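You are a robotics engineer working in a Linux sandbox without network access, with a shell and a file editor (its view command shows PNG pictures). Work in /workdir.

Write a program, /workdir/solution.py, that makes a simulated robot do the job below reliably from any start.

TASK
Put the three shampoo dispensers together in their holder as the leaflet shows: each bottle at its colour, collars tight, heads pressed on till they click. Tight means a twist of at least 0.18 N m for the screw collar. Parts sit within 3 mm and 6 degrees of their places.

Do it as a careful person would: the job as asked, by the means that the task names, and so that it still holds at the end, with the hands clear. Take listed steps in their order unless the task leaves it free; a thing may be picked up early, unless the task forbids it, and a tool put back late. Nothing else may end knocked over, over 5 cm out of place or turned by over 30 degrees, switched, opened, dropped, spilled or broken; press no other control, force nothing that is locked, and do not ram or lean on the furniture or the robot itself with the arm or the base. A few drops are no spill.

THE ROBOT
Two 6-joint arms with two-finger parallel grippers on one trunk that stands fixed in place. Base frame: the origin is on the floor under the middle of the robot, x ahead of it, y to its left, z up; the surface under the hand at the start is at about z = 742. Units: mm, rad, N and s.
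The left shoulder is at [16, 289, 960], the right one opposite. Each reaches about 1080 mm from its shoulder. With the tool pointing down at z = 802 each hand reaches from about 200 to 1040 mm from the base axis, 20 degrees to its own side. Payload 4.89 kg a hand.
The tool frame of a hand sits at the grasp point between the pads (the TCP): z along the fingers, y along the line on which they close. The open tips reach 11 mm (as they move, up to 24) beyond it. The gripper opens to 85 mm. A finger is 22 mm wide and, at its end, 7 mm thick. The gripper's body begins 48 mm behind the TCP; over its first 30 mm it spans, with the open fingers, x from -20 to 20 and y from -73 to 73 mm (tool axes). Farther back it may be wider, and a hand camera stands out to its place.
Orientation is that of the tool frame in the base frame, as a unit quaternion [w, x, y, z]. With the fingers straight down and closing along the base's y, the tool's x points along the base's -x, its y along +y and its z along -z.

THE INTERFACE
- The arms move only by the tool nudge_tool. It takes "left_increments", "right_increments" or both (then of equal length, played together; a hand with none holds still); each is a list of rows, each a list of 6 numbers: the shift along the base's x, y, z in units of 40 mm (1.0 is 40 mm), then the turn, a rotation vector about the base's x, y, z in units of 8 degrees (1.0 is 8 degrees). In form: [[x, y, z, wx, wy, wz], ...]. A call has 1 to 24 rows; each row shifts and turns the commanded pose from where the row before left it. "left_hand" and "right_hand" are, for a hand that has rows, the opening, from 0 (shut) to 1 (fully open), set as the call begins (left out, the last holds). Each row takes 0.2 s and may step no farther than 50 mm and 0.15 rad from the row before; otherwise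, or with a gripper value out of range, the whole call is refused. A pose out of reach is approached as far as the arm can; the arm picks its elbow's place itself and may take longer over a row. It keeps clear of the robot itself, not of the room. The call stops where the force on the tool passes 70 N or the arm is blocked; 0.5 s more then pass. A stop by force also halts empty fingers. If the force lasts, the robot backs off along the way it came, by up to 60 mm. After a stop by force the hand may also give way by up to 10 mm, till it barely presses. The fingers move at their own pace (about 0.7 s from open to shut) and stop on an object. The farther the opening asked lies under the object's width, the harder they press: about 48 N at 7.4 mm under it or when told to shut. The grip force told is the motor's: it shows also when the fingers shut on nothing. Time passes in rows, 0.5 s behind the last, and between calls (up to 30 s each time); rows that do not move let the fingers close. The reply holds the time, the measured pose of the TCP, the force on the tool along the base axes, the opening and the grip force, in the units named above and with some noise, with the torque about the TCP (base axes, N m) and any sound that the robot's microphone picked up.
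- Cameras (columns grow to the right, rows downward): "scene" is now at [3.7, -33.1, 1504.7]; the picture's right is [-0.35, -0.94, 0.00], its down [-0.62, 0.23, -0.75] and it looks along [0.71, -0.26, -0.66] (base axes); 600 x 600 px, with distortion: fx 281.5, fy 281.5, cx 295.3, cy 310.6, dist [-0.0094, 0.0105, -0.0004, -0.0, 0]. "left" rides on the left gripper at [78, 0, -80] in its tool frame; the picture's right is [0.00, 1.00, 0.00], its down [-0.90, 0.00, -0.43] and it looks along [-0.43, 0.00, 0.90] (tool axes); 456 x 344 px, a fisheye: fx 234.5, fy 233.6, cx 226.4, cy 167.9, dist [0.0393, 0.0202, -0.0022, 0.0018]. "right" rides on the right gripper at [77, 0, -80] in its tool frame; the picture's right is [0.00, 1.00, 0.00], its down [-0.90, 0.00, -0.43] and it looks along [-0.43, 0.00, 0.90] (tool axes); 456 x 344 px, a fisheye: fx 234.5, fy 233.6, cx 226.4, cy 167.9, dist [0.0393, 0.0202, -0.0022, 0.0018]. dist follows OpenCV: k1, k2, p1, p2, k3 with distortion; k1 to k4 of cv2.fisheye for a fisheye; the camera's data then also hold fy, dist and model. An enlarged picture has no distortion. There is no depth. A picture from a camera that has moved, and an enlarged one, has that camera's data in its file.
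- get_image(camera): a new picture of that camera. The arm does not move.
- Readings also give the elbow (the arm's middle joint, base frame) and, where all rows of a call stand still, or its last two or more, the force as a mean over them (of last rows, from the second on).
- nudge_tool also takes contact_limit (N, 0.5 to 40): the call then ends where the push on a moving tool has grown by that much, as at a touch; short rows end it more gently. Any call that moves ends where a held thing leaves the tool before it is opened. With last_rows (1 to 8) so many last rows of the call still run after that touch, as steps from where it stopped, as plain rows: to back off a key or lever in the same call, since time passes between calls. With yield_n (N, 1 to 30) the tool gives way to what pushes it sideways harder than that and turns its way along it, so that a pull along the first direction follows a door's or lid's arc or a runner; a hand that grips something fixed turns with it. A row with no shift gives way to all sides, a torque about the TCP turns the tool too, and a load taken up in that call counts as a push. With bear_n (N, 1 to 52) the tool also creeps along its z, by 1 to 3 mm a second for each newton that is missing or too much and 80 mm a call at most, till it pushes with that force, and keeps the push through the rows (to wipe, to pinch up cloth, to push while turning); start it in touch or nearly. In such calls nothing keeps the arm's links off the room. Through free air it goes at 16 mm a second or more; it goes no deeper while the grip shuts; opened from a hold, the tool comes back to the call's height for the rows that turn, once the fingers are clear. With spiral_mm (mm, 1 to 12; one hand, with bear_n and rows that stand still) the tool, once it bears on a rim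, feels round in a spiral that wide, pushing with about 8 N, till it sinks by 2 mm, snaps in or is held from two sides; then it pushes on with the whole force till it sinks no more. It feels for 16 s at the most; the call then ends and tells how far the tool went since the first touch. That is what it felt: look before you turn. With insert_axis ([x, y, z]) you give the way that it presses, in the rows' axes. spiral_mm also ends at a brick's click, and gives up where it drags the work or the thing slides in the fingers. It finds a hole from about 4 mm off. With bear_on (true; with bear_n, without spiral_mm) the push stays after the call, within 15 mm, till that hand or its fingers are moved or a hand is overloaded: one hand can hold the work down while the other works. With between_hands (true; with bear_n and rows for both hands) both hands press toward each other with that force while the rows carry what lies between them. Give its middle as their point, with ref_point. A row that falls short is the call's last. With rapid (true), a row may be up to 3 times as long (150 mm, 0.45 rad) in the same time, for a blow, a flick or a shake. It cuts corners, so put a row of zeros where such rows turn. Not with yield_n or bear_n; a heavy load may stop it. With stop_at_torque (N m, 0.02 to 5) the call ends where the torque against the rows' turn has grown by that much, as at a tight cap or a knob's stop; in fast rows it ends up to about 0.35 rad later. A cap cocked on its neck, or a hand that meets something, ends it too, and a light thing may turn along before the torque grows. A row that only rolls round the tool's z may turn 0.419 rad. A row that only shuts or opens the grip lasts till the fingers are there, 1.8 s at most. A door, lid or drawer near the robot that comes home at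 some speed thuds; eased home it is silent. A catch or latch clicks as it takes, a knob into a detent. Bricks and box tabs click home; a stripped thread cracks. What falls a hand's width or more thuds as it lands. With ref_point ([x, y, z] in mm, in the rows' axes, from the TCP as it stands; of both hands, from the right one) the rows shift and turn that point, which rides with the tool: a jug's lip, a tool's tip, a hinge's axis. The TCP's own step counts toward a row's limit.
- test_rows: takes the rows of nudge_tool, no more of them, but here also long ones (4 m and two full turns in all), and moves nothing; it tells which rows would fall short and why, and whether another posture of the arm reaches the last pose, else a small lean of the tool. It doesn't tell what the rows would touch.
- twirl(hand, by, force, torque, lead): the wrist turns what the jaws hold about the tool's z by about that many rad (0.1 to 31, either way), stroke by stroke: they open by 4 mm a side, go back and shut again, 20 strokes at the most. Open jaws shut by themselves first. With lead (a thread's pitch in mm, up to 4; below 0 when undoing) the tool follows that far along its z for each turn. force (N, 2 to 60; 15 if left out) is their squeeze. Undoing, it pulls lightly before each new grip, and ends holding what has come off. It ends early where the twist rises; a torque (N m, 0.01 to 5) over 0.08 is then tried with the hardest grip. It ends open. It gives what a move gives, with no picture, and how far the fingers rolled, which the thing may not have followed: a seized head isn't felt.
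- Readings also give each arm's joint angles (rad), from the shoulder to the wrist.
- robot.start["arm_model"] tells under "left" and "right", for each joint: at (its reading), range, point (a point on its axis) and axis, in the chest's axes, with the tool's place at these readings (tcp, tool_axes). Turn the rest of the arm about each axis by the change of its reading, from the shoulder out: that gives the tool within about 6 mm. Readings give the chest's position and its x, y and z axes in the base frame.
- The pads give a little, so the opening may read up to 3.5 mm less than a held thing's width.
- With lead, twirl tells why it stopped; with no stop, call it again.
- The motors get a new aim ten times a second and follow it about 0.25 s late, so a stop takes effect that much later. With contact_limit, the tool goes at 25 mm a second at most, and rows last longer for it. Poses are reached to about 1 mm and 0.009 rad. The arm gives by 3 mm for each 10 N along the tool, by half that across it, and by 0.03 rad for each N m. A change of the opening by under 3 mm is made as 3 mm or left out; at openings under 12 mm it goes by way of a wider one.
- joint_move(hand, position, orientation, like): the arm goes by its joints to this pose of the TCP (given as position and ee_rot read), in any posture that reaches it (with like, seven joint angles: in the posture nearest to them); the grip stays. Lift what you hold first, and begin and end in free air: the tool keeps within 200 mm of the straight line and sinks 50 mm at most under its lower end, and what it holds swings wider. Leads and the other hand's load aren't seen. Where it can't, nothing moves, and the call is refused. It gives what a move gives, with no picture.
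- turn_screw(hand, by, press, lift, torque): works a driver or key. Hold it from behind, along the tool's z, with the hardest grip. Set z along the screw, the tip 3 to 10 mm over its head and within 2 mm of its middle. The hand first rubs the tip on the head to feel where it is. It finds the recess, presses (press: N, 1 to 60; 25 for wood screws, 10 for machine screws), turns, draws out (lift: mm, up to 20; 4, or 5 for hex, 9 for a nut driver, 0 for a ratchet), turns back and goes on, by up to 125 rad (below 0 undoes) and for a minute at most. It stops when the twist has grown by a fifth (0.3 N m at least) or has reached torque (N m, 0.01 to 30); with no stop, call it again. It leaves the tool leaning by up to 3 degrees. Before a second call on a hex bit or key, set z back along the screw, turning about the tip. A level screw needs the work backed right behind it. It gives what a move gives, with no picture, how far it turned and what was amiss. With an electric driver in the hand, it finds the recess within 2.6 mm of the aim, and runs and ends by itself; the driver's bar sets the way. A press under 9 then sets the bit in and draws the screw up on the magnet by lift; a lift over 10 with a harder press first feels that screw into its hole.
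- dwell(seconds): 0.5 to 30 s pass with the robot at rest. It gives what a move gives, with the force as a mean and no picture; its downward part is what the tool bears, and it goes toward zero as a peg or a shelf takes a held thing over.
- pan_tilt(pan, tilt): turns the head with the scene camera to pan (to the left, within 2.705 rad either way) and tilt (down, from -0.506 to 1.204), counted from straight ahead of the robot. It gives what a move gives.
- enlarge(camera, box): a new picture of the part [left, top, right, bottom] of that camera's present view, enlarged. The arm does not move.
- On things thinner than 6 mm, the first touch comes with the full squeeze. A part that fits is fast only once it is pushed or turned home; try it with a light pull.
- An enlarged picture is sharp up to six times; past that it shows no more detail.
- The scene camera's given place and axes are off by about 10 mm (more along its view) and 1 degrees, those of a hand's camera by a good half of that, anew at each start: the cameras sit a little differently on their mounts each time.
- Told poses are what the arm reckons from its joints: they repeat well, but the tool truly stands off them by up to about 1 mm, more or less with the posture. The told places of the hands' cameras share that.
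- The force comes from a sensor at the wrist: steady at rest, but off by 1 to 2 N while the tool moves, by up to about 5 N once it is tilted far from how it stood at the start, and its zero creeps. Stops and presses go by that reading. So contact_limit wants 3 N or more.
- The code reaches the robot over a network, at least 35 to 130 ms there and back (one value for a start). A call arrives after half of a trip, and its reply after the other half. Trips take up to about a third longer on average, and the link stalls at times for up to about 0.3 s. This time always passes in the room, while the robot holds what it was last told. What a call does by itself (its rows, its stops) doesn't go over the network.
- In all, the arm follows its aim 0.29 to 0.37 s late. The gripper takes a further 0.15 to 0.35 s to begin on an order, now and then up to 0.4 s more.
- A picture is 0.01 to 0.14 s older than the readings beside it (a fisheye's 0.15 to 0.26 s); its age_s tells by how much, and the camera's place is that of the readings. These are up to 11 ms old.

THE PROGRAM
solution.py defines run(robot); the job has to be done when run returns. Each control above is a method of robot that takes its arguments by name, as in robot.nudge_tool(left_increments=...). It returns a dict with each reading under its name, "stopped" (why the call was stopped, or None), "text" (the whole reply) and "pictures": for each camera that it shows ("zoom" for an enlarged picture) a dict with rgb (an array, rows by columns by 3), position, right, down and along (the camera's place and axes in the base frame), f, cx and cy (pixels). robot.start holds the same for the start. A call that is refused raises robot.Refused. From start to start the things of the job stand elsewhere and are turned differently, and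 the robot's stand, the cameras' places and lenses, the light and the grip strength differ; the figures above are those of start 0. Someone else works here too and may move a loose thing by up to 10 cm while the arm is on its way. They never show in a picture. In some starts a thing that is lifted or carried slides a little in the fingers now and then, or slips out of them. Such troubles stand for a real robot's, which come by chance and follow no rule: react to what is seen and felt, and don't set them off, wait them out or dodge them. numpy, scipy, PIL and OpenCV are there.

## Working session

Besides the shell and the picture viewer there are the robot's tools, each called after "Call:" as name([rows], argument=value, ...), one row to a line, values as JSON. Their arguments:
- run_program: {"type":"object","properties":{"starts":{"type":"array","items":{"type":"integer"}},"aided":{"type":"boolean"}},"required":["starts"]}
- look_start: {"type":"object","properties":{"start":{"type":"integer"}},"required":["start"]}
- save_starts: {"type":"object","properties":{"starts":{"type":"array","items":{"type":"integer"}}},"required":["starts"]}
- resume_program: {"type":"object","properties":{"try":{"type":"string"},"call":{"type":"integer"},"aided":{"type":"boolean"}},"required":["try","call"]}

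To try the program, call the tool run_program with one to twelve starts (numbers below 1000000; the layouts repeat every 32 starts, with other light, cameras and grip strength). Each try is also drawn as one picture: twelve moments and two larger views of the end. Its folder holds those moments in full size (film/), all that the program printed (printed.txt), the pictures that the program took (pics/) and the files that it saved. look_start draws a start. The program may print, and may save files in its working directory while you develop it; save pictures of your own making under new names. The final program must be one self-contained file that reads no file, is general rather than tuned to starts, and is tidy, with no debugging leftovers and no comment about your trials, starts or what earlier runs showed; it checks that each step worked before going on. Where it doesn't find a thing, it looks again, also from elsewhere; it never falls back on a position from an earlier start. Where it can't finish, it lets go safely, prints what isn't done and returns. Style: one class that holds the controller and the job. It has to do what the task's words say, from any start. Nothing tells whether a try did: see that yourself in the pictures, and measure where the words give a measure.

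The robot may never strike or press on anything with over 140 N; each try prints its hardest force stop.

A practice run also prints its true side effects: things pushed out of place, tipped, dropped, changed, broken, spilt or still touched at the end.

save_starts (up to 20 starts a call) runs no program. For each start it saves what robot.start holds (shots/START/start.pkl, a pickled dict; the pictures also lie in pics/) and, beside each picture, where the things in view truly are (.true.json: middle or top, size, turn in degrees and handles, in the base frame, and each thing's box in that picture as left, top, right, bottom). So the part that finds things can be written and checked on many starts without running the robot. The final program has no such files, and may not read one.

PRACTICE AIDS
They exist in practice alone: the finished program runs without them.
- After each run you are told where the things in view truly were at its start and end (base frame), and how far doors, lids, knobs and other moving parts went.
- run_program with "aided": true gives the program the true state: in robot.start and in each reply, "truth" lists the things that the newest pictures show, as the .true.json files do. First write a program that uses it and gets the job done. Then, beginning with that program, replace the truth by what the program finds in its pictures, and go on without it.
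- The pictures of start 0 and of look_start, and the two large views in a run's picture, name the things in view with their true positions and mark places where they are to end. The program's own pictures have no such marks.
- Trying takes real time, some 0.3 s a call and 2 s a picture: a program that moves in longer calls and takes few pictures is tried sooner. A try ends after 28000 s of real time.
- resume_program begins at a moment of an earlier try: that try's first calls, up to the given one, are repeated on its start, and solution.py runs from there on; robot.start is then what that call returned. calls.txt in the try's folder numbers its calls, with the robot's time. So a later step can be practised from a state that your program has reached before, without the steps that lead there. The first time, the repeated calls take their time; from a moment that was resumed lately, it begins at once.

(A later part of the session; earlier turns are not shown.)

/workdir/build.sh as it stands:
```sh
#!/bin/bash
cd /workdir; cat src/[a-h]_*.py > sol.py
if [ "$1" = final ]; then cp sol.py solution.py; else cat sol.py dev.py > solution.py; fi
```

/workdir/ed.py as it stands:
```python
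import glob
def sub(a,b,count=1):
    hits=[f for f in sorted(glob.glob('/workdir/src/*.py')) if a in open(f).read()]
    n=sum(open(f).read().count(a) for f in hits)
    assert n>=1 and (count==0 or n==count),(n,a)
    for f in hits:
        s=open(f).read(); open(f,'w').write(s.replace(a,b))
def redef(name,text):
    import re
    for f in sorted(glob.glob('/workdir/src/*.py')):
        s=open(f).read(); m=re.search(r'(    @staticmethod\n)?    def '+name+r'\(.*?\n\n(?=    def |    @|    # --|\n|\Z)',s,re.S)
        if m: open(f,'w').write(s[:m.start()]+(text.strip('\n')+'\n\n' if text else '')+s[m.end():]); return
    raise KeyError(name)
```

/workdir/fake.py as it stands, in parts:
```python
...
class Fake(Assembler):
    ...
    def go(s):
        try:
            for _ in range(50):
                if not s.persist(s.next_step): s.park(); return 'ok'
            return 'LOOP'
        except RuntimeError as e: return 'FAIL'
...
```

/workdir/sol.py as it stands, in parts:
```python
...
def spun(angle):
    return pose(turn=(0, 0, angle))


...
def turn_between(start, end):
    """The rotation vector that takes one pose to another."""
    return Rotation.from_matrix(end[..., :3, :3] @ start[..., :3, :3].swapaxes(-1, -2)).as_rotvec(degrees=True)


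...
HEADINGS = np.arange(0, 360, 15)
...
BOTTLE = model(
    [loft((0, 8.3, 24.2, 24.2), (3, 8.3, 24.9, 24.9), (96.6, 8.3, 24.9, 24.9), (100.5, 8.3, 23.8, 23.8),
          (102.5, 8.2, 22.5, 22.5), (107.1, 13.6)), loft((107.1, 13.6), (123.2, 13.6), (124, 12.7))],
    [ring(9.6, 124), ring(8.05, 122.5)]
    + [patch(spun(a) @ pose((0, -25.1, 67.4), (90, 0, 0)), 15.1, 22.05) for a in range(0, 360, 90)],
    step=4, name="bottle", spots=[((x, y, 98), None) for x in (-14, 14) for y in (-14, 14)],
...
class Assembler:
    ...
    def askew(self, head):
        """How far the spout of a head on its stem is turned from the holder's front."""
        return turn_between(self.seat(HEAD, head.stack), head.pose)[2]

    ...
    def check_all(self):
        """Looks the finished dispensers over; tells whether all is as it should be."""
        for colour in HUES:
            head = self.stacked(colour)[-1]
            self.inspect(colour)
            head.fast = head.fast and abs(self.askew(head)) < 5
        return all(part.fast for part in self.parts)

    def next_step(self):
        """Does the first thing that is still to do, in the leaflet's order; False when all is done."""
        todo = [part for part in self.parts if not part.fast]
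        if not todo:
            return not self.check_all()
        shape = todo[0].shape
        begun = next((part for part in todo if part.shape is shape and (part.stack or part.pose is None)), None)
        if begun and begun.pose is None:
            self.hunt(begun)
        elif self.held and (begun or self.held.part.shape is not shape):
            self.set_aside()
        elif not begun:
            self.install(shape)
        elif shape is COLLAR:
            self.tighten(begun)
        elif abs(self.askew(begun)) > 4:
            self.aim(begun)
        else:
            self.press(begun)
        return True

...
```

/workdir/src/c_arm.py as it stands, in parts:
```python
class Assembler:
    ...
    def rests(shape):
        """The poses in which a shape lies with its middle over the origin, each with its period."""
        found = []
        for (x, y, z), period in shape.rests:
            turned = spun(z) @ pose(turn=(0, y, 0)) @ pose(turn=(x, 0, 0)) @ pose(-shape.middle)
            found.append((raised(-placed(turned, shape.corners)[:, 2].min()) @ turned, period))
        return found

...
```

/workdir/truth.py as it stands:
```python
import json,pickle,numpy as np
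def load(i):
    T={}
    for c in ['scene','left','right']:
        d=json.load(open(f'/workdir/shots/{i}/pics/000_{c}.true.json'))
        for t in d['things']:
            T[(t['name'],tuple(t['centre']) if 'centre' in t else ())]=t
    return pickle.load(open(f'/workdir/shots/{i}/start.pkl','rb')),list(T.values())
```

```bash
cd /workdir; ./tr 35; grep -n "put pink\|> press\|> aim\|> inspect" runs/035_start1085/log.txt | cut -c1-60 | tr -s ' ' | tr '\n' ';'; grep -a -B8 -A8 "cannot be made" runs/035_start1085/log.txt | tr -s ' '| cut -c1-200; grep -a "fit head" runs/035_start1085/log.txt | tr -s ' '| cut -c1-200
```

```text
1057: 527 END [1500s cpu 108];
1058: 460 END [1353s cpu 99];
1060: 373 a head is not where it was;467 END [1396s cpu 100];
1061: 520 END [1445s cpu 104];
1070: 523 END [1483s cpu 106];
1071: 553 END [1598s cpu 109];
1072: 501 END [1506s cpu 101];
1073: 481 END [1378s cpu 100];
1078: 470 END [1360s cpu 97];
1082: 56 a bottle slipped out of the fingers;567 END [1537s cpu 116];
1085: 80 the bottle cannot be made out in the fingers;464 a head is not where it was;525 END [1504s cpu 108];
1087: 481 a head is not where it was;583 END [1597s cpu 110];
140: 96 211 > put pink [325s cpu 42];210: 152 317 > put pink [442s cpu 52];433: 319 654 > put pink [936s cpu 78];529: 391 812 > press head [1182s cpu 90];577: 431 867 > press head [1277s cpu 94];636: 480 956 > put pink [1385s cpu 99];650: 491 974 > press head [1421s cpu 101];677: 515 1008 > inspect pink [1480s cpu 103];682: 517 1012 > inspect blue [1485s cpu 105];687: 519 1015 > inspect yellow [1488s cpu 106]; 75 174 ~ r 4 [ -0.6 -0.2 -50.3 -0.2 -0.3 -0.2] contact_limit=8 p [ 848.6 -403.7 850.6] F [-0.7 -0.1 0.2] T [0.0, -0.08, 0.01] w 65.2 g 0.0 
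 76 174 fit bottle 1 [76] 0.82 share 1.00 moved [ 0.1 0.3 -0. ] [-0. -0. 0.1] [ 848.8 -403.4 812.1] yaw -3.6 tilt 0.1
 77 177 ~ r 1 [0. 0. 0. 0. 0. 0.] _hand=42 p [ 848.5 -403.7 850.9] F [-0.3 -0.2 0.7] T [0.0, 0.0, 0.0] w 50.0 g 33.8 
 78 179 ~ r 7 [ 0. 0. 72. 0. 0. 0.] p [ 848.4 -403.7 922.8] F [ 0. -0.3 -0.1] T [0.02, 0.01, 0.01] w 50.0 g 32.9 
 78 179 > put blue [282s cpu 37]
 79 185 ~ r 23 [-53.2 332.1 78.1 0.1 -0.1 9.1] p [ 795.1 -72.1 1001. ] F [-0.5 -0.2 0.5] T [0.02, -0.06, -0.01] w 50.0 g 33.0 
 80 185 fit bottle 1 [80] 0.26 share 0.92 moved [-0. 0. 0.] [-0. 0. 0.] [795. -71.7 962.2] yaw 5.4 tilt 0.1
 80 185 fit bottle 1 [80] 0.32 share 0.92 moved [-0. 0. 0.] [ 0. 0. -0.] [795. -71.7 962.2] yaw 5.4 tilt 0.1
 80 185 !! TROUBLE the bottle cannot be made out in the fingers
 80 185 > install [291s cpu 38]
 80 185 > put blue [291s cpu 38]
 81 187 ~ r 3 [ 0.1 0.5 -0.1 -0. -0.1 0.1] p [ 795.2 -70.9 1000.5] F [-0.4 -0.3 0.1] T [0.0, -0.03, -0.01] w 50.0 g 32.9 
 82 187 fit bottle 1 [82] 0.26 share 0.91 moved [0. 0. 0.] [-0. -0. -0.] [795.1 -70.5 961.7] yaw 5.6 tilt 0.1
 82 187 fit bottle 1 [82] 0.80 share 0.92 moved [ 0.3 0.2 -11.5] [ 0. -0.2 -0.7] [795.3 -70.2 950.2] yaw 4.9 tilt 0.1
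 83 187 fit holder 2 [83] 0.95 share 0.68 moved [-0.3 -0.2 -0.1] [-0. -0. 0.] [864.7 -65.3 766. ] yaw 95.5 tilt 0.0
 84 192 ~ r 7 [ 69.4 5. -88.2 -0. 0.1 0.6] p [864.3 -66.1 912.5] F [-0. -0.2 -0.5] T [0.0, -0.04, 0.01] w 50.0 g 32.9 
 85 193 ~ r 2 [ 0.3 0.2 -9.2 0. 0.4 0.1] contact_limit=6 p [865.4 -66.3 903.4] F [-0.5 -0.6 0.2] T [0.06, -0.05, 0.02] w 50.0 g 33.2 
 377 790 fit head 1 [377] 0.86 share 1.00 moved [-0.5 0.4 0.1] [ 0. 0. -0.6] [879.6 312.5 761.4] yaw 4.4 tilt 0.0
 380 794 fit head 1 [380] 0.86 share 1.00 moved [ 0. 0. -0.1] [-0. -0. 0.1] [879.7 312.6 761.3] yaw 4.4 tilt 0.0
 384 802 fit head 1 [384] 0.87 share 0.50 moved [0.2 0.2 0.3] [-0. 0. -0.1] [857.6 17.1 963. ] yaw 5.3 tilt 0.0
 384 802 fit head 1 [384] 0.87 share 0.49 moved [-0. 0. 0.] [ 0. 0. -0.] [857.5 17.2 963.1] yaw 5.3 tilt 0.0
 391 812 fit head 1 [391] 0.81 share 1.00 moved [-0. -0.1 -0.3] [ 0. -0.4 0.2] [857.6 16.6 916.4] yaw 5.8 tilt 0.4
 394 816 fit head 1 [394] 0.73 share 1.00 moved [-0.2 0.2 0.2] [ 0. -0.3 -0.9] [857.3 16.5 916.5] yaw 4.8 tilt 0.4
 415 839 fit head 1 [415] 0.77 share 1.00 moved [ 0.7 -0.3 -0.2] [-0.1 -2.2 0.4] [858. 16.2 909.9] yaw 5.2 tilt 2.5
 417 843 fit head 1 [417] 0.87 share 1.00 moved [-0.4 0.4 0.3] [ 0. -0. -0.2] [885.4 237.6 761.5] yaw 4.2 tilt 0.1
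 420 847 fit head 1 [420] 0.84 share 1.00 moved [-0.3 0.3 0. ] [ 0. -0. -0.1] [885.1 237.9 761.6] yaw 4.1 tilt 0.1
 424 856 fit head 1 [424] 0.92 share 0.57 moved [-0.2 0.2 -0.5] [-0. 0. -0.3] [865.3 -65.3 961.7] yaw 5.3 tilt 0.1
 424 856 fit head 1 [424] 0.94 share 0.57 moved [ 0.1 -0. -0.1] [-0.1 0.1 -0.1] [865.4 -65.4 961.7] yaw 5.1 tilt 0.1
 431 867 fit head 1 [431] 0.73 share 1.00 moved [ 0.2 -0.1 0.1] [ 0.1 -0.5 0.7] [866. -65.2 916.4] yaw 6.2 tilt 0.5
 436 880 fit head 1 [436] 0.69 share 1.00 moved [-0.3 -0.1 0.3] [ 0.1 -0.3 -1.3] [865.4 -65.4 916.6] yaw 4.6 tilt 0.3
 457 904 fit head 1 [457] 0.76 share 1.00 moved [ 0.3 0.5 -0. ] [-0.1 -0.3 0.3] [865.7 -64.9 910.1] yaw 4.9 tilt 0.6
 461 917 fit head 1 [461] 0.88 share 1.00 moved [-0.7 0.6 0.2] [ 0. -0.1 0.2] [891. 162.9 761.4] yaw 4.2 tilt 0.1
 464 921 fit head 1 [464] 0.06 share 1.00 moved [0. 0. 0.] [0. 0. 0.] [891. 162.9 761.4] yaw 4.2 tilt 0.1
 468 928 fit head 1 [468] 0.00 share 0.00 moved [0. 0. 0.] [0. 0. 0.] [ 873.1 -147. 909.8] yaw 5.4 tilt 0.0
 475 948 fit head 1 [475] 0.89 share 1.00 moved [-0.1 0.1 0.1] [0. 0. 0.4] [851.2 198.7 761.3] yaw 29.9 tilt 0.0
 478 952 fit head 1 [478] 0.90 share 1.00 moved [-0.1 -0.1 -0. ] [-0. -0. 0.1] [851.1 198.6 761.3] yaw 30.0 tilt 0.0
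 482 960 fit head 1 [482] 0.82 share 0.75 moved [ 0.4 -0.3 -0.4] [ 0. 0. -0.2] [841.4 -80.5 961.1] yaw 5.1 tilt 0.3
 482 960 fit head 1 [482] 0.85 share 0.75 moved [ 0. 0. -0.4] [ 0. -0.5 -0. ] [841.4 -80.4 960.7] yaw 5.0 tilt 0.3
 491 974 fit head 1 [491] 0.80 share 1.00 moved [-0.8 0.3 0.5] [-0.5 -1.5 -3.7] [ 872.6 -146.7 916.1] yaw 2.0 tilt 1.6
 495 986 fit head 1 [495] 0.75 share 0.98 moved [-0.8 0.2 0.5] [-0.2 -1.4 -0.2] [ 872.4 -146.5 916.2] yaw 1.8 tilt 1.4
 515 1008 fit head 1 [515] 0.79 share 1.00 moved [ 0.6 -0.3 -0.4] [0.3 1.5 0.3] [ 872.9 -146.7 909.9] yaw 2.1 tilt 0.1
 517 1012 fit head 1 [517] 0.84 share 1.00 moved [-0.1 0. 0.4] [-0.5 0. -0.3] [ 873.3 -147.1 910.5] yaw 1.6 tilt 0.4
 519 1015 fit head 1 [519] 0.74 share 1.00 moved [ 0.1 -0.3 0.2] [-0.2 0.3 0.6] [865.6 -65.8 910.5] yaw 5.8 tilt 0.4
 523 1028 fit head 1 [523] 0.67 share 1.00 moved [-0.5 0.2 -0. ] [0.2 1.6 2. ] [857.8 16.1 909.8] yaw 7.9 tilt 1.0
```

```bash
cd /workdir; export OMP_NUM_THREADS=1 OPENBLAS_NUM_THREADS=1; W=190 ./lg 35 1085 483 491; cat > t.py <<'E'
from fake import *
class F(Fake):
    def link(s, shape, source, target):
        period = shape.rests[0][1]
        if shape is BOTTLE:
            turns = range(0, len(HEADINGS), period // 15 or 1)
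            ends = np.array([target[0] @ spun(HEADINGS[k]) for k in turns])
            costs = np.stack([source[1] + np.roll(target[1], -k, axis=2) for k in turns], -1)
            print(source[0][:3,3],costs.min((0,1,2)),norm(turn_between(source[0], ends), axis=1))
        else: raise SystemExit
        return super().link(shape, source, target)
F(1).go()
E
python t.py
```

```text
 483 960 fit holder 12 [483] 0.70 share 0.14 moved [-0.1 0 0.2] [0 0 0.2] [865.4 -65.4 766] yaw 95.6 tilt 0.0
 483 960 fit bottle 3 [483] 0.67 share 0.22 moved [0.1 -0 0] [0 -0 0] [873.2 -146.8 817.9] yaw 3.2 tilt 0.0
 484 964 ~ l 7 [31.9 -66.6 -24.2 -0.1 -0.3 0.5] p [865.7 -147.7 956.7] F [-0.2 -0.4 1.7] T [0.03, 0.11, 0.06] w 24.9 g 32.8 
 485 965 ~ l 2 [-0.4 0.1 -9.4 -0.3 -0.1 -0.1] contact_limit=6 p [865 -146.6 947.6] F [-0.6 -0.6 2.3] T [0.04, 0.11, 0.06] w 24.9 g 32.6 
 486 966 ~ l 2 [0.1 -0.8 -0.3 0 0 0] p [865.9 -147.8 946.4] F [-0.4 -0.2 1.5] T [-0.01, 0.07, 0.04] w 24.9 g 32.6 
 487 967 ~ l 2 [-0.7 0.4 0.9 0 0 0] p [864.6 -147.8 947.7] F [-0.2 -0.5 1.3] T [0.04, 0.08, 0.05] w 24.9 g 32.0 
 488 970 ~ l 10 [0 0 -19.4 0 0 0] contact_limit=15 p [864.9 -147.3 934.8] F [1.1 -0.4 11.2] T [0.03, 0.05, 0.07] w 24.9 g 32.4 
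 489 972 ~ l 1 [0 0 0 0 0 0] _hand=37 p [864.8 -147.3 934.8] F [-0.2 -0.5 2.6] T [0.01, 0.14, 0.05] w 36.9 g 0.1 
 490 974 ~ l 6 [-35 -3.2 48.6 0 0 0] p [829.5 -150.9 976.8] F [-0.6 0.1 1.6] T [-0.04, 0.05, -0.04] w 36.9 g 0.1 
 491 974 fit head 1 [491] 0.80 share 1.00 moved [-0.8 0.3 0.5] [-0.5 -1.5 -3.7] [872.6 -146.7 916.1] yaw 2.0 tilt 1.6
 491 974 > press head [1421s cpu 101]
[ 889. -146.  738.] [ inf 2.53 2.34  inf] [ 89.   1.  91. 179.]
[ 959. -242.  738.] [ inf 6.49 4.85  inf] [ 78.  12. 102. 168.]
[1041. -114.  738.] [ inf  inf 6.16  inf] [ 94.   4.  86. 176.]
[ 959. -242.  738.] [ inf 6.49 4.86  inf] [ 78.  12. 102. 168.]
[1041. -114.  738.] [ inf  inf 6.02  inf] [ 94.   4.  86. 176.]
[1041. -114.  738.] [ inf  inf 6.08  inf] [ 94.   4.  86. 176.]
```

```bash
cd /workdir; cat > t.py <<'E'
from ed import *
sub('abs(self.askew(begun)) > 4:','abs(self.askew(begun)) > 3:')
sub('abs(self.askew(head)) < 5','abs(self.askew(head)) < 4.5')
E
python t.py; ./build.sh
```

```text
(no output)
```

Call:
run_program(starts=[1056,1059,1062,1063,1064,1065,1066,1067,1068,1069])

```text
start 1056: the program ran to its end; ended at 899 s after 453 calls; force stops 0; side effects: none; picture: runs/036_start1056/film.png
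truly, at the start (base frame, mm): bottle holder middle [790.0, -308.0, 762.0], turned 76.0 degrees; pink pump bottle middle [674.0, -545.0, 808.0], turned 85.0 degrees; dip pump middle [724.0, -67.0, 818.0], turned 81.0 degrees; blue pump bottle middle [702.0, -660.0, 808.0], turned 74.0 degrees; dip pump middle [736.0, 7.0, 818.0], turned 81.0 degrees; yellow pump bottle middle [827.0, -573.0, 808.0], turned 90.0 degrees; dip pump middle [748.0, 81.0, 818.0], turned 81.0 degrees; screw collar middle [808.0, -81.0, 755.0], turned -99.0 degrees; pump head middle [892.0, -95.0, 757.0], turned 81.0 degrees; screw collar middle [820.0, -7.0, 755.0], turned -99.0 degrees; pump head middle [905.0, -21.0, 757.0], turned 81.0 degrees; screw collar middle [832.0, 67.0, 755.0], turned -99.0 degrees; pump head middle [917.0, 53.0, 757.0], turned 81.0 degrees; dispenser leaflet middle [509.0, -249.0, 874.0], turned 81.0 degrees; pump tray middle [815.0, -6.0, 771.0], turned 81.0 degrees; bottle tray middle [750.0, -612.0, 749.0], turned 81.0 degrees
truly, at the end (base frame, mm): bottle holder middle [790.0, -308.0, 762.0], turned 76.0 degrees; pink pump bottle middle [770.0, -387.0, 814.0], turned 74.0 degrees; dip pump middle [810.0, -228.0, 836.0], turned 79.0 degrees; blue pump bottle middle [790.0, -308.0, 814.0], turned 74.0 degrees; dip pump middle [790.0, -308.0, 836.0], turned 73.0 degrees; yellow pump bottle middle [810.0, -228.0, 814.0], turned 74.0 degrees; dip pump middle [770.0, -387.0, 836.0], turned 83.0 degrees; screw collar middle [810.0, -228.0, 872.0], turned -108.0 degrees; pump head middle [801.0, -310.0, 905.0], turned 76.0 degrees; screw collar middle [790.0, -308.0, 872.0], turned -109.0 degrees; pump head middle [821.0, -231.0, 906.0], turned 76.0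 degrees; screw collar middle [770.0, -387.0, 872.0], turned -109.0 degrees; pump head middle [781.0, -390.0, 905.0], turned 75.0 degrees
The pink dispenser is complete; its collar bore 0.40 N m.
The blue dispenser is complete; its collar bore 0.35 N m.
The yellow dispenser is complete; its collar bore 0.42 N m.
Heads heard to click: 3.

start 1059: the program ran to its end; ended at 942 s after 464 calls; force stops 0; side effects: none; picture: runs/036_start1059/film.png
truly, at the start (base frame, mm): bottle holder middle [773.0, -178.0, 762.0], turned 92.0 degrees; pink pump bottle middle [678.0, -416.0, 808.0], turned 89.0 degrees; dip pump middle [749.0, 45.0, 818.0], turned 80.0 degrees; blue pump bottle middle [713.0, -530.0, 808.0], turned 78.0 degrees; dip pump middle [762.0, 119.0, 818.0], turned 80.0 degrees; yellow pump bottle middle [832.0, -436.0, 808.0], turned 94.0 degrees; dip pump middle [776.0, 192.0, 818.0], turned 80.0 degrees; screw collar middle [833.0, 30.0, 755.0], turned -100.0 degrees; pump head middle [917.0, 14.0, 757.0], turned 80.0 degrees; screw collar middle [846.0, 103.0, 755.0], turned -100.0 degrees; pump head middle [930.0, 88.0, 757.0], turned 80.0 degrees; screw collar middle [860.0, 177.0, 755.0], turned -100.0 degrees; pump head middle [944.0, 162.0, 757.0], turned 80.0 degrees; dispenser leaflet middle [524.0, -132.0, 874.0], turned 81.0 degrees
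truly, at the end (base frame, mm): bottle holder middle [773.0, -178.0, 762.0], turned 92.0 degrees; pink pump bottle middle [776.0, -260.0, 814.0], turned 91.0 degrees; dip pump middle [777.0, -261.0, 836.0], turned 80.0 degrees; blue pump bottle middle [773.0, -178.0, 814.0], turned 91.0 degrees; dip pump middle [773.0, -178.0, 836.0], turned 82.0 degrees; yellow pump bottle middle [769.0, -96.0, 814.0], turned 90.0 degrees; screw collar middle [776.0, -260.0, 872.0], turned -108.0 degrees; pump head middle [783.0, -178.0, 906.0], turned 94.0 degrees; screw collar middle [769.0, -96.0, 872.0], turned -111.0 degrees; pump head middle [787.0, -260.0, 905.0], turned 94.0 degrees; screw collar middle [773.0, -178.0, 872.0], turned -108.0 degrees; pump head middle [781.0, -96.0, 905.0], turned 93.0 degrees
The pink dispenser is complete; its collar bore 0.41 N m.
The blue dispenser is complete; its collar bore 0.43 N m.
The yellow dispenser is complete; its collar bore 0.43 N m.
Heads heard to click: 3.

start 1062: the program ran to its end; ended at 971 s after 489 calls; force stops 0; side effects: none; picture: runs/036_start1062/film.png
truly, at the start (base frame, mm): bottle holder middle [795.0, -23.0, 751.0], turned 114.0 degrees; pink pump bottle middle [792.0, -261.0, 797.0], turned 105.0 degrees; dip pump middle [696.0, 185.0, 807.0], turned 99.0 degrees; blue pump bottle middle [858.0, -360.0, 797.0], turned 94.0 degrees; dip pump middle [683.0, 259.0, 807.0], turned 99.0 degrees; yellow pump bottle middle [945.0, -235.0, 797.0], turned 110.0 degrees; dip pump middle [671.0, 332.0, 807.0], turned 99.0 degrees; screw collar middle [779.0, 198.0, 744.0], turned -81.0 degrees; pump head middle [864.0, 212.0, 746.0], turned 99.0 degrees; screw collar middle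 [767.0, 272.0, 744.0], turned -81.0 degrees; pump head middle [852.0, 286.0, 746.0], turned 99.0 degrees; screw collar middle [755.0, 346.0, 744.0], turned -81.0 degrees; pump head middle [839.0, 360.0, 746.0], turned 99.0 degrees; dispenser leaflet middle [548.0, -70.0, 863.0], turned 100.0 degrees; pump tray middle [762.0, 272.0, 760.0], turned 99.0 degrees
truly, at the end (base frame, mm): bottle holder middle [795.0, -23.0, 751.0], turned 114.0 degrees; pink pump bottle middle [828.0, -98.0, 803.0], turned 112.0 degrees; dip pump middle [828.0, -98.0, 825.0], turned 94.0 degrees; blue pump bottle middle [795.0, -23.0, 803.0], turned 112.0 degrees; dip pump middle [763.0, 52.0, 825.0], turned 93.0 degrees; yellow pump bottle middle [763.0, 52.0, 803.0], turned 112.0 degrees; dip pump middle [796.0, -23.0, 825.0], turned 106.0 degrees; screw collar middle [763.0, 52.0, 861.0], turned -105.0 degrees; pump head middle [772.0, 57.0, 894.0], turned 114.0 degrees; screw collar middle [828.0, -98.0, 861.0], turned -99.0 degrees; pump head middle [838.0, -94.0, 895.0], turned 114.0 degrees; screw collar middle [795.0, -23.0, 861.0], turned -98.0 degrees; pump head middle [805.0, -19.0, 894.0], turned 113.0 degrees
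Trying again: a collar met something 19 mm over its place.
Trying again: a head is not where it was.
The pink dispenser is complete; its collar bore 0.40 N m.
The blue dispenser is complete; its collar bore 0.39 N m.
The yellow dispenser is complete; its collar bore 0.43 N m.
Heads heard to click: 3.

start 1063: the program ran to its end; ended at 981 s after 472 calls; force stops 0; side effects: none; picture: runs/036_start1063/film.png
truly, at the start (base frame, mm): bottle holder middle [817.0, -14.0, 769.0], turned 102.0 degrees; pink pump bottle middle [797.0, -257.0, 815.0], turned 106.0 degrees; dip pump middle [717.0, 175.0, 825.0], turned 102.0 degrees; blue pump bottle middle [865.0, -355.0, 815.0], turned 95.0 degrees; dip pump middle [701.0, 248.0, 825.0], turned 102.0 degrees; yellow pump bottle middle [949.0, -228.0, 815.0], turned 111.0 degrees; dip pump middle [686.0, 321.0, 825.0], turned 102.0 degrees; screw collar middle [800.0, 192.0, 762.0], turned -78.0 degrees; pump head middle [884.0, 210.0, 764.0], turned 102.0 degrees; screw collar middle [784.0, 266.0, 762.0], turned -78.0 degrees; pump head middle [868.0, 284.0, 764.0], turned 102.0 degrees; screw collar middle [769.0, 339.0, 762.0], turned -78.0 degrees; pump head middle [853.0, 357.0, 764.0], turned 102.0 degrees; dispenser leaflet middle [559.0, -48.0, 882.0], turned 99.0 degrees; pump tray middle [779.0, 265.0, 779.0], turned 102.0 degrees
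truly, at the end (base frame, mm): bottle holder middle [817.0, -14.0, 769.0], turned 102.0 degrees; pink pump bottle middle [834.0, -95.0, 821.0], turned 100.0 degrees; dip pump middle [834.0, -95.0, 843.0], turned 96.0 degrees; blue pump bottle middle [817.0, -14.0, 821.0], turned 100.0 degrees; dip pump middle [816.0, -14.0, 843.0], turned 97.0 degrees; yellow pump bottle middle [800.0, 66.0, 821.0], turned 100.0 degrees; dip pump middle [800.0, 66.0, 843.0], turned 93.0 degrees; screw collar middle [800.0, 66.0, 879.0], turned -93.0 degrees; pump head middle [844.0, -93.0, 913.0], turned 103.0 degrees; screw collar middle [817.0, -14.0, 879.0], turned -92.0 degrees; pump head middle [827.0, -12.0, 913.0], turned 102.0 degrees; screw collar middle [834.0, -95.0, 879.0], turned -92.0 degrees; pump head middle [811.0, 68.0, 913.0], turned 102.0 degrees
The pink dispenser is complete; its collar bore 0.35 N m.
The blue dispenser is complete; its collar bore 0.40 N m.
The yellow dispenser is complete; its collar bore 0.43 N m.
Heads heard to click: 3.

start 1064: the program ran to its end; ended at 960 s after 471 calls; force stops 0; side effects: none; picture: runs/036_start1064/film.png
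truly, at the start (base frame, mm): bottle holder middle [819.0, -14.0, 762.0], turned 89.0 degrees; pink pump bottle middle [816.0, -290.0, 808.0], turned 109.0 degrees; dip pump middle [710.0, 183.0, 818.0], turned 103.0 degrees; blue pump bottle middle [888.0, -384.0, 808.0], turned 98.0 degrees; dip pump middle [694.0, 257.0, 818.0], turned 103.0 degrees; yellow pump bottle middle [967.0, -255.0, 808.0], turned 114.0 degrees; dip pump middle [677.0, 330.0, 818.0], turned 103.0 degrees; screw collar middle [793.0, 202.0, 755.0], turned -77.0 degrees; pump head middle [877.0, 221.0, 757.0], turned 103.0 degrees; screw collar middle [777.0, 275.0, 755.0], turned -77.0 degrees; pump head middle [860.0, 294.0, 757.0], turned 103.0 degrees; screw collar middle [760.0, 348.0, 755.0], turned -77.0 degrees; pump head middle [844.0, 367.0, 757.0], turned 103.0 degrees; dispenser leaflet middle [580.0, -66.0, 875.0], turned 103.0 degrees; pump tray middle [772.0, 274.0, 772.0], turned 103.0 degrees
truly, at the end (base frame, mm): bottle holder middle [819.0, -14.0, 762.0], turned 89.0 degrees; pink pump bottle middle [818.0, -96.0, 814.0], turned 87.0 degrees; dip pump middle [818.0, -96.0, 836.0], turned 97.0 degrees; blue pump bottle middle [819.0, -14.0, 814.0], turned 87.0 degrees; dip pump middle [820.0, 68.0, 836.0], turned 93.0 degrees; yellow pump bottle middle [820.0, 68.0, 814.0], turned 87.0 degrees; dip pump middle [820.0, -15.0, 836.0], turned 85.0 degrees; screw collar middle [819.0, -14.0, 872.0], turned -91.0 degrees; pump head middle [830.0, -15.0, 906.0], turned 89.0 degrees; screw collar middle [820.0, 68.0, 872.0], turned -90.0 degrees; pump head middle [831.0, 67.0, 906.0], turned 88.0 degrees; screw collar middle [818.0, -96.0, 872.0], turned -89.0 degrees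; pump head middle [828.0, -97.0, 906.0], turned 88.0 degrees
The pink dispenser is complete; its collar bore 0.46 N m.
The blue dispenser is complete; its collar bore 0.52 N m.
The yellow dispenser is complete; its collar bore 0.36 N m.
Heads heard to click: 3.

start 1065: the program ran to its end; ended at 937 s after 477 calls; force stops 0; side effects: none; picture: runs/036_start1065/film.png
truly, at the start (base frame, mm): bottle holder middle [806.0, 114.0, 763.0], turned -98.0 degrees; pink pump bottle middle [953.0, 328.0, 809.0], turned -101.0 degrees; dip pump middle [848.0, -111.0, 819.0], turned -103.0 degrees; blue pump bottle middle [938.0, 446.0, 809.0], turned -112.0 degrees; dip pump middle [832.0, -184.0, 819.0], turned -103.0 degrees; yellow pump bottle middle [805.0, 373.0, 809.0], turned -96.0 degrees; dip pump middle [815.0, -257.0, 819.0], turned -103.0 degrees; screw collar middle [765.0, -92.0, 756.0], turned 77.0 degrees; pump head middle [681.0, -73.0, 758.0], turned -103.0 degrees; screw collar middle [749.0, -165.0, 756.0], turned 77.0 degrees; pump head middle [665.0, -147.0, 758.0], turned -103.0 degrees; screw collar middle [732.0, -238.0, 756.0], turned 77.0 degrees; pump head middle [649.0, -220.0, 758.0], turned -103.0 degrees; pump tray middle [754.0, -166.0, 773.0], turned -103.0 degrees
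truly, at the end (base frame, mm): bottle holder middle [806.0, 114.0, 763.0], turned -98.0 degrees; pink pump bottle middle [818.0, 195.0, 815.0], turned -100.0 degrees; blue pump bottle middle [807.0, 113.0, 815.0], turned -99.0 degrees; dip pump middle [795.0, 33.0, 837.0], turned -106.0 degrees; yellow pump bottle middle [795.0, 33.0, 815.0], turned -100.0 degrees; dip pump middle [806.0, 113.0, 837.0], turned -98.0 degrees; screw collar middle [818.0, 195.0, 873.0], turned 74.0 degrees; pump head middle [807.0, 197.0, 907.0], turned -98.0 degrees; screw collar middle [795.0, 33.0, 873.0], turned 75.0 degrees; pump head middle [796.0, 115.0, 907.0], turned -99.0 degrees; screw collar middle [807.0, 113.0, 873.0], turned 76.0 degrees; pump head middle [785.0, 34.0, 907.0], turned -98.0 degrees
The pink dispenser is complete; its collar bore 0.42 N m.
The blue dispenser is complete; its collar bore 0.37 N m.
The yellow dispenser is complete; its collar bore 0.36 N m.
Heads heard to click: 3.

start 1066: the program ran to its end; ended at 1010 s after 483 calls; force stops 0; side effects: none; picture: runs/036_start1066/film.png
truly, at the start (base frame, mm): bottle holder middle [856.0, -38.0, 753.0], turned 93.0 degrees; pink pump bottle middle [782.0, -299.0, 799.0], turned 94.0 degrees; dip pump middle [750.0, 171.0, 809.0], turned 92.0 degrees; blue pump bottle middle [827.0, -410.0, 799.0], turned 83.0 degrees; dip pump middle [747.0, 246.0, 809.0], turned 92.0 degrees; yellow pump bottle middle [937.0, -305.0, 799.0], turned 99.0 degrees; dip pump middle [743.0, 321.0, 809.0], turned 92.0 degrees; screw collar middle [835.0, 174.0, 746.0], turned -88.0 degrees; pump head middle [920.0, 178.0, 748.0], turned 92.0 degrees; screw collar middle [832.0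, 249.0, 746.0], turned -88.0 degrees; pump head middle [917.0, 253.0, 748.0], turned 92.0 degrees; screw collar middle [828.0, 324.0, 746.0], turned -88.0 degrees; pump head middle [914.0, 328.0, 748.0], turned 92.0 degrees; dispenser leaflet middle [578.0, -52.0, 866.0], turned 92.0 degrees; pump tray middle [827.0, 249.0, 763.0], turned 92.0 degrees; bottle tray middle [867.0, -355.0, 740.0], turned 90.0 degrees
truly, at the end (base frame, mm): bottle holder middle [856.0, -38.0, 753.0], turned 93.0 degrees; pink pump bottle middle [860.0, -120.0, 805.0], turned 91.0 degrees; dip pump middle [860.0, -120.0, 827.0], turned 92.0 degrees; blue pump bottle middle [856.0, -38.0, 805.0], turned 92.0 degrees; dip pump middle [852.0, 43.0, 827.0], turned 94.0 degrees; yellow pump bottle middle [851.0, 44.0, 805.0], turned 91.0 degrees; dip pump middle [856.0, -38.0, 827.0], turned 96.0 degrees; screw collar middle [851.0, 44.0, 863.0], turned -94.0 degrees; pump head middle [867.0, -37.0, 897.0], turned 93.0 degrees; screw collar middle [860.0, -120.0, 863.0], turned -95.0 degrees; pump head middle [871.0, -119.0, 897.0], turned 93.0 degrees; screw collar middle [856.0, -38.0, 863.0], turned -94.0 degrees; pump head middle [863.0, 44.0, 897.0], turned 94.0 degrees
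Trying again: a bottle met something 31 mm over its place.
Trying again: a bottle slipped out of the fingers.
The pink dispenser is complete; its collar bore 0.40 N m.
The blue dispenser is complete; its collar bore 0.39 N m.
The yellow dispenser is complete; its collar bore 0.38 N m.
Heads heard to click: 3.

start 1067: the program ran to its end; ended at 987 s after 499 calls; force stops 0; side effects: none; picture: runs/036_start1067/film.png
truly, at the start (base frame, mm): bottle holder middle [864.0, 29.0, 754.0], turned -93.0 degrees; pink pump bottle middle [946.0, 271.0, 800.0], turned -89.0 degrees; dip pump middle [938.0, -197.0, 810.0], turned -94.0 degrees; blue pump bottle middle [907.0, 383.0, 800.0], turned -100.0 degrees; dip pump middle [933.0, -272.0, 810.0], turned -94.0 degrees; yellow pump bottle middle [791.0, 285.0, 800.0], turned -84.0 degrees; dip pump middle [928.0, -347.0, 810.0], turned -94.0 degrees; screw collar middle [853.0, -192.0, 747.0], turned 86.0 degrees; pump head middle [767.0, -186.0, 749.0], turned -94.0 degrees; screw collar middle [848.0, -266.0, 747.0], turned 86.0 degrees; pump head middle [762.0, -261.0, 749.0], turned -94.0 degrees; screw collar middle [843.0, -341.0, 747.0], turned 86.0 degrees; pump head middle [757.0, -336.0, 749.0], turned -94.0 degrees; pump tray middle [853.0, -267.0, 764.0], turned -94.0 degrees
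truly, at the end (base frame, mm): bottle holder middle [864.0, 29.0, 754.0], turned -93.0 degrees; pink pump bottle middle [869.0, 111.0, 806.0], turned -95.0 degrees; blue pump bottle middle [865.0, 29.0, 806.0], turned -94.0 degrees; dip pump middle [865.0, 29.0, 828.0], turned -98.0 degrees; yellow pump bottle middle [861.0, -53.0, 806.0], turned -94.0 degrees; dip pump middle [869.0, 111.0, 828.0], turned -99.0 degrees; screw collar middle [869.0, 111.0, 864.0], turned 72.0 degrees; pump head middle [858.0, 112.0, 898.0], turned -93.0 degrees; screw collar middle [861.0, -53.0, 864.0], turned 75.0 degrees; pump head middle [855.0, 30.0, 898.0], turned -92.0 degrees; screw collar middle [865.0, 29.0, 864.0], turned 72.0 degrees; pump head middle [850.0, -52.0, 898.0], turned -93.0 degrees
Trying again: a head is not where it was.
The pink dispenser is complete; its collar bore 0.38 N m.
The blue dispenser is complete; its collar bore 0.38 N m.
The yellow dispenser is complete; its collar bore 0.39 N m.
Heads heard to click: 3.

start 1068: the program ran to its end; ended at 986 s after 472 calls; force stops 0; side effects: none; picture: runs/036_start1068/film.png
truly, at the start (base frame, mm): bottle holder middle [809.0, -65.0, 763.0], turned 81.0 degrees; pink pump bottle middle [755.0, -325.0, 809.0], turned 103.0 degrees; dip pump middle [729.0, 153.0, 819.0], turned 92.0 degrees; blue pump bottle middle [817.0, -426.0, 809.0], turned 92.0 degrees; dip pump middle [727.0, 227.0, 819.0], turned 92.0 degrees; yellow pump bottle middle [908.0, -304.0, 809.0], turned 108.0 degrees; dip pump middle [724.0, 302.0, 819.0], turned 92.0 degrees; screw collar middle [814.0, 155.0, 756.0], turned -88.0 degrees; pump head middle [900.0, 158.0, 758.0], turned 92.0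 degrees; screw collar middle [812.0, 230.0, 756.0], turned -88.0 degrees; pump head middle [897.0, 233.0, 758.0], turned 92.0 degrees; screw collar middle [809.0, 305.0, 756.0], turned -88.0 degrees; pump head middle [895.0, 308.0, 758.0], turned 92.0 degrees; dispenser leaflet middle [543.0, -57.0, 876.0], turned 94.0 degrees; pump tray middle [807.0, 230.0, 773.0], turned 92.0 degrees; bottle tray middle [848.0, -365.0, 750.0], turned 99.0 degrees
truly, at the end (base frame, mm): bottle holder middle [809.0, -65.0, 763.0], turned 81.0 degrees; pink pump bottle middle [796.0, -146.0, 815.0], turned 80.0 degrees; dip pump middle [796.0, -146.0, 837.0], turned 98.0 degrees; blue pump bottle middle [809.0, -66.0, 815.0], turned 79.0 degrees; dip pump middle [808.0, -65.0, 837.0], turned 82.0 degrees; yellow pump bottle middle [821.0, 16.0, 815.0], turned 79.0 degrees; dip pump middle [821.0, 16.0, 837.0], turned 93.0 degrees; screw collar middle [809.0, -66.0, 873.0], turned -92.0 degrees; pump head middle [807.0, -148.0, 907.0], turned 80.0 degrees; screw collar middle [821.0, 16.0, 873.0], turned -92.0 degrees; pump head middle [819.0, -67.0, 907.0], turned 81.0 degrees; screw collar middle [796.0, -146.0, 873.0], turned -91.0 degrees; pump head middle [832.0, 14.0, 907.0], turned 81.0 degrees
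The pink dispenser is complete; its collar bore 0.37 N m.
The blue dispenser is complete; its collar bore 0.40 N m.
The yellow dispenser is complete; its collar bore 0.40 N m.
Heads heard to click: 3.

start 1069: the program ran to its end; ended at 986 s after 468 calls; force stops 0; side effects: none; picture: runs/036_start1069/film.png
truly, at the start (base frame, mm): bottle holder middle [813.0, 14.0, 754.0], turned 74.0 degrees; pink pump bottle middle [806.0, -248.0, 800.0], turned 106.0 degrees; dip pump middle [695.0, 216.0, 810.0], turned 101.0 degrees; blue pump bottle middle [873.0, -346.0, 800.0], turned 95.0 degrees; dip pump middle [681.0, 290.0, 810.0], turned 101.0 degrees; yellow pump bottle middle [958.0, -221.0, 800.0], turned 111.0 degrees; dip pump middle [667.0, 363.0, 810.0], turned 101.0 degrees; screw collar middle [779.0, 232.0, 747.0], turned -79.0 degrees; pump head middle [863.0, 248.0, 749.0], turned 101.0 degrees; screw collar middle [764.0, 306.0, 747.0], turned -79.0 degrees; pump head middle [849.0, 322.0, 749.0], turned 101.0 degrees; screw collar middle [750.0, 379.0, 747.0], turned -79.0 degrees; pump head middle [834.0, 396.0, 749.0], turned 101.0 degrees; dispenser leaflet middle [557.0, -29.0, 867.0], turned 101.0 degrees; bottle tray middle [901.0, -284.0, 741.0], turned 102.0 degrees; pump tray middle [759.0, 305.0, 764.0], turned 101.0 degrees
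truly, at the end (base frame, mm): bottle holder middle [813.0, 14.0, 754.0], turned 74.0 degrees; pink pump bottle middle [790.0, -65.0, 806.0], turned 74.0 degrees; dip pump middle [791.0, -65.0, 828.0], turned 95.0 degrees; blue pump bottle middle [813.0, 14.0, 806.0], turned 72.0 degrees; dip pump middle [813.0, 15.0, 828.0], turned 98.0 degrees; yellow pump bottle middle [837.0, 93.0, 806.0], turned 162.0 degrees; dip pump middle [837.0, 93.0, 828.0], turned 85.0 degrees; screw collar middle [837.0, 93.0, 864.0], turned -92.0 degrees; pump head middle [823.0, 11.0, 898.0], turned 72.0 degrees; screw collar middle [813.0, 14.0, 864.0], turned -91.0 degrees; pump head middle [847.0, 90.0, 898.0], turned 74.0 degrees; screw collar middle [790.0, -65.0, 864.0], turned -91.0 degrees; pump head middle [801.0, -68.0, 898.0], turned 72.0 degrees
The pink dispenser is complete; its collar bore 0.36 N m.
The blue dispenser is complete; its collar bore 0.37 N m.
The yellow dispenser is complete; its collar bore 0.39 N m.
Heads heard to click: 3.
```

```bash
cd /workdir; grep -a -B12 -A14 "met something" runs/036_start1062/log.txt | tr -s ' '| cut -c1-190; echo; grep -a -B11 -A22 "met something" runs/036_start1066/log.txt | tr -s ' '| cut -c1-210
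```

```text
 164 337 ~ l 7 [ 0. 0. 72. 0. 0. 0.] p [753.5 347.1 834.6] F [ 0.2 -0.4 -0.9] T [0.04, 0.0, -0.01] w 35.9 g 40.9 
 164 337 > put pink [400s cpu 49]
 165 342 ~ l 24 [ 73.1 -444.8 128.5 0. -0. -7. ] p [826.4 -97.8 963. ] F [ 0.4 -0.1 -0.3] T [0.01, 0.04, -0.03] w 35.9 g 41.6 
 166 343 ~ l 1 [0. 0. 0. 0. 0. 0.] p [826.5 -97.5 963.1] F [ 0.5 -0.5 -0.7] T [0.05, 0.03, -0.02] w 35.9 g 41.3 
 167 343 fit collar 1 [167] 0.86 share 0.76 moved [ 0.3 0.2 -0.1] [-0. -0. -0.] [828.4 -98.5 943.8] yaw -7.0 tilt 0.2
 167 343 fit collar 1 [167] 0.88 share 0.76 moved [ 0.2 -0.1 -0.2] [-0.1 -0.2 -0. ] [828.6 -98.6 943.6] yaw -7.0 tilt 0.1
 168 343 fit holder 7 [168] 0.67 share 0.28 moved [-0.5 -0.2 -0.1] [ 0. -0. 0.4] [795.8 -23.7 749.8] yaw 113.5 tilt 0.0
 168 343 fit bottle 2 [168] 0.61 share 0.46 moved [-0.1 -0. 0. ] [-0. 0. -0.2] [828.1 -99. 801.8] yaw 23.2 tilt 0.0
 169 346 ~ l 3 [ -0.3 -0.5 -24.9 -0. -0.2 0.5] p [826.4 -98.5 937.9] F [ 0.6 -0.8 -0.5] T [0.05, 0.06, -0.01] w 35.9 g 40.9 
 170 347 ~ l 2 [-0.2 0.5 -8.7 0. 0.2 -0.1] contact_limit=6 p [826.7 -97.3 929.3] F [ 0.4 -0.7 0.4] T [0.09, 0.06, 0.0] w 35.9 g 41.1 
 171 348 ~ l 2 [-0.6 -0.7 -0.1 0. 0. 0. ] p [826. -98.3 929.4] F [ 0.1 0.2 -0.3] T [-0.04, 0.0, -0.01] w 35.9 g 41.4 
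 172 350 ~ l 5 [ 0. 0. -42.2 0. 0. 0. ] contact_limit=6 p [826. -98. 907.] F [ 0.8 -0.1 -0.8] T [0.01, 0.12, -0.02] w 35.9 g 41.4 !! stopped in row 4 (left hand): the force on the tool chang
 172 350 !! TROUBLE a collar met something 19 mm over its place
 172 350 > install [418s cpu 50]
 172 350 > put blue [419s cpu 51]
 173 352 ~ l 3 [ 0. 0. 31.2 0. 0. 0. ] p [826.1 -98. 938.2] F [ 0.1 0.2 -0.5] T [-0.04, 0.0, -0.02] w 35.9 g 40.9 
 174 354 ~ l 6 [-32.6 75. 25. 0. 0.2 -0.1] p [793.7 -23.1 963.5] F [-0.1 -0.1 -0.1] T [0.07, -0.03, 0.0] w 35.9 g 41.1 
 175 354 fit collar 1 [175] 0.90 share 0.73 moved [-0.2 -0.2 -0.2] [-0. -0. 0.] [795.3 -24.3 944. ] yaw -6.5 tilt 0.2
 175 354 fit collar 1 [175] 0.91 share 0.74 moved [ 0.1 -0.1 -0.1] [-0. -0.2 0.1] [795.5 -24.4 943.9] yaw -6.5 tilt 0.0
 176 354 fit holder 7 [176] 0.71 share 0.45 moved [-0.4 -0.2 0.1] [ 0. -0. -0.2] [795.5 -23.9 749.9] yaw 113.2 tilt 0.0
 176 354 fit bottle 2 [176] 0.66 share 0.46 moved [-0.3 -0. 0. ] [ 0. -0. -0.4] [794.8 -24.2 801.9] yaw 23.5 tilt 0.0
 177 358 ~ l 3 [ -0.6 0.1 -25. 0. -0.2 -0.2] p [792.6 -22.9 939.1] F [ 0.2 0.3 -0.5] T [-0.07, -0.06, -0.02] w 35.9 g 41.0 
 178 359 ~ l 2 [ 0.5 -0.1 -9.6 0.1 -0.2 0.2] contact_limit=6 p [792.9 -23. 929. ] F [ 0.4 -0.6 -0.1] T [0.08, 0.06, 0.02] w 35.9 g 41.5 
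 179 361 ~ l 5 [ 0. 0. -41.5 0. 0. 0. ] contact_limit=6 p [793.1 -22.8 888.8] F [ 1.7 -0.2 2.9] T [0.01, 0.09, 0.0] w 35.9 g 41.4 
 180 362 ~ l 1 [0. 0. 0. 0. 0. 0.] _hand=48 p [793. -22.8 887.7] F [ 0.9 -0.2 0.9] T [0.02, 0.12, -0.01] w 48.0 g 0.0 
 181 364 ~ l 6 [-10.2 7.4 58.7 0. 0. 0. ] p [782.7 -15.5 945.8] F [-0.1 -0.4 0.1] T [0.06, 0.01, -0.02] w 48.0 g 0.2 
 182 364 fit collar 1 [182] 0.88 share 0.78 moved [ 0.7 -0. 0.5] [-0.3 -0.2 -0.3] [795.5 -24.2 869.5] yaw -7.1 tilt 0.3

 54 134 fit bottle 1 [54] 0.74 share 0.89 moved [ 0.6 0. -0. ] [ 0. -0. -0.4] [ 827.1 -409.2 799. ] yaw 82.3 tilt 0.1
 55 136 ~ r 1 [0. 0. 0. 0. 0. 0.] _hand=19 p [ 824.5 -404. 872.9] F [-1.3 2. 0.2] T [-0.29, -0.14, 0.09] w 26.9 g 35.8 
 56 139 ~ r 7 [ 0. 0. 72. 0. 0. 0.] p [ 824.8 -404.2 944.3] F [-1.1 1.5 -1.1] T [-0.3, -0.13, 0.05] w 26.9 g 36.0 
 56 139 > put blue [200s cpu 32]
 57 145 ~ r 22 [-71.9 395.5 -21.7 0. -0.1 10.9] p [753. -8.5 922.4] F [-1. 1.4 -0.6] T [-0.18, -0.13, 0.05] w 26.9 g 36.1 
 58 145 fit bottle 1 [58] 0.75 share 0.75 moved [0.1 0.2 0. ] [-0. -0. 0.7] [756.5 -13.4 848.5] yaw 93.9 tilt 0.3
 58 145 fit bottle 1 [58] 0.75 share 0.75 moved [ 0.1 0. -0.1] [-0. -0.1 0. ] [756.6 -13.3 848.5] yaw 93.9 tilt 0.4
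 59 145 fit holder 1 [59] 0.99 share 1.00 moved [-0.6 -0.2 -0. ] [-0. 0. -0.1] [855.1 -37.9 752.7] yaw 92.9 tilt 0.0
 60 148 ~ r 8 [ 98.9 -24.8 0.2 0.2 0.2 -1. ] p [851.6 -33. 922.8] F [-0.6 1.7 -0.5] T [-0.26, -0.11, 0.06] w 26.4 g 36.5 
 61 150 ~ r 2 [ 0.3 -0.3 -9.2 -0.2 -0.1 0.2] contact_limit=6 p [851.8 -33.2 913.7] F [-0.5 1.8 -0.3] T [-0.28, -0.03, 0.02] w 26.4 g 36.5 
 62 151 ~ r 4 [ 0. 0. -36.1 0. 0. 0. ] contact_limit=6 p [852.4 -33.6 909.8] F [-1.1 2.1 1. ] T [-0.36, -0.13, 0.07] w 26.4 g 36.0 !! stopped in row 2 (right hand): the force on the tool changed by as much as w
 62 151 !! TROUBLE a bottle met something 31 mm over its place
 62 151 > install [218s cpu 34]
 62 151 > put blue [218s cpu 34]
 63 152 ~ r 2 [ 0. 0. 12.8 0. 0. 0. ] p [852.1 -32.8 922.4] F [-1.7 1.5 -0.8] T [-0.26, -0.21, 0.09] w 26.4 g 36.1 
 64 155 ~ r 7 [-86.1 4. 25.2 -0.1 0.2 0.1] p [765.5 -29. 947.6] F [-1.1 1.3 -0.4] T [-0.21, -0.08, 0.04] w 26.4 g 36.0 
 65 155 fit bottle 1 [65] 0.40 share 0.74 moved [0. 0. 0.] [-0. 0. 0.] [768.5 -34. 873.7] yaw 93.3 tilt 0.4
 65 155 fit bottle 1 [65] 0.71 share 0.75 moved [-0.2 -0.2 -5.1] [ 0.1 0.1 -2.5] [768.3 -34.2 868.6] yaw 90.9 tilt 0.3
 66 155 fit holder 1 [66] 0.98 share 0.92 moved [-0. -0.1 -0. ] [-0. 0. 0.] [855.1 -38. 752.7] yaw 92.9 tilt 0.0
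 67 159 ~ r 7 [ 86.3 -4.2 -20. 0.2 -0.3 2.1] p [852.7 -33.3 927.8] F [-1. 1.9 -0.5] T [-0.3, -0.14, 0.06] w 26.4 g 35.8 
 68 160 ~ r 2 [-0.9 0.1 -9.2 0.1 0.1 0.3] contact_limit=6 p [851.7 -33.2 918.6] F [-1.2 1.5 -0.3] T [-0.23, -0.14, 0.06] w 26.4 g 36.7 
 69 162 ~ r 4 [ 0. 0. -36. 0. 0. 0.] contact_limit=6 p [851.6 -33.1 883.8] F [-1.1 1.5 1.3] T [-0.27, -0.16, 0.07] w 26.4 g 36.1 
 70 164 ~ r 1 [0. 0. 0. 0. 0. 0.] _hand=39 p [851.4 -33.3 882.3] F [-1.1 1.8 0.3] T [-0.33, -0.15, 0.03] w 38.7 g 0.1 
 71 166 ~ r 7 [-14.7 20.5 54.4 0. 0. 0. ] p [836.5 -12.6 936.8] F [-0.7 1.5 -0.1] T [-0.22, -0.08, 0.03] w 38.7 g 0.1 
 72 166 fit bottle 1 [72] 0.74 share 1.00 moved [-0.5 0.4 -0.2] [-0.1 0. -0.4] [854.6 -37.7 804.5] yaw 92.5 tilt 0.1
 72 166 > install [237s cpu 36]
 72 166 > pick bottle [238s cpu 36]
 73 171 ~ r 20 [ 87. -294.2 -38.2 44.2 -15.2 -110.1] _hand=64 p [ 924.2 -306.7 899.2] F [-0.4 0.9 -0.5] T [-0.15, -0.04, -0.01] w 64.8 g 0.1 
 74 171 fit bottle 1 [74] 0.89 share 1.00 moved [-0.3 0.2 -0.4] [ 0. -0.1 -0.4] [ 937.2 -304.2 798.6] yaw 8.8 tilt 0.2
 75 173 ~ r 1 [ 0.9 0.5 -10.8 -0.1 -0.1 -0.2] p [ 925.4 -305.6 888.7] F [-1. 0.5 0.3] T [-0.07, -0.12, 0.02] w 64.8 g 0.0 
 76 176 ~ r 4 [ 9.8 1. -49.2 -0.1 -0.1 -0.3] contact_limit=8 p [ 934.6 -304.9 839.3] F [-0.6 0.9 0.6] T [-0.13, -0.02, 0.01] w 64.8 g 0.1 
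 77 176 fit bottle 1 [77] 0.87 share 1.00 moved [-0.2 -0.1 0.1] [-0. 0. -0.] [ 936.9 -304.3 798.7] yaw 8.8 tilt 0.2
 78 178 ~ r 1 [0. 0. 0. 0. 0. 0.] _hand=42 p [ 934.5 -304.8 839.3] F [-0.7 0.9 1.8] T [-0.14, 0.02, 0.03] w 49.9 g 36.3 
 79 180 ~ r 7 [ 0. 0. 72. 0. 0. 0.] p [ 934.9 -305.2 896. ] F [-0.7 0.7 -0.2] T [-0.11, -0.08, 0.0] w 41.3 g 0.1 !! stopped in row 6 (right hand): the held thing left the tool
```

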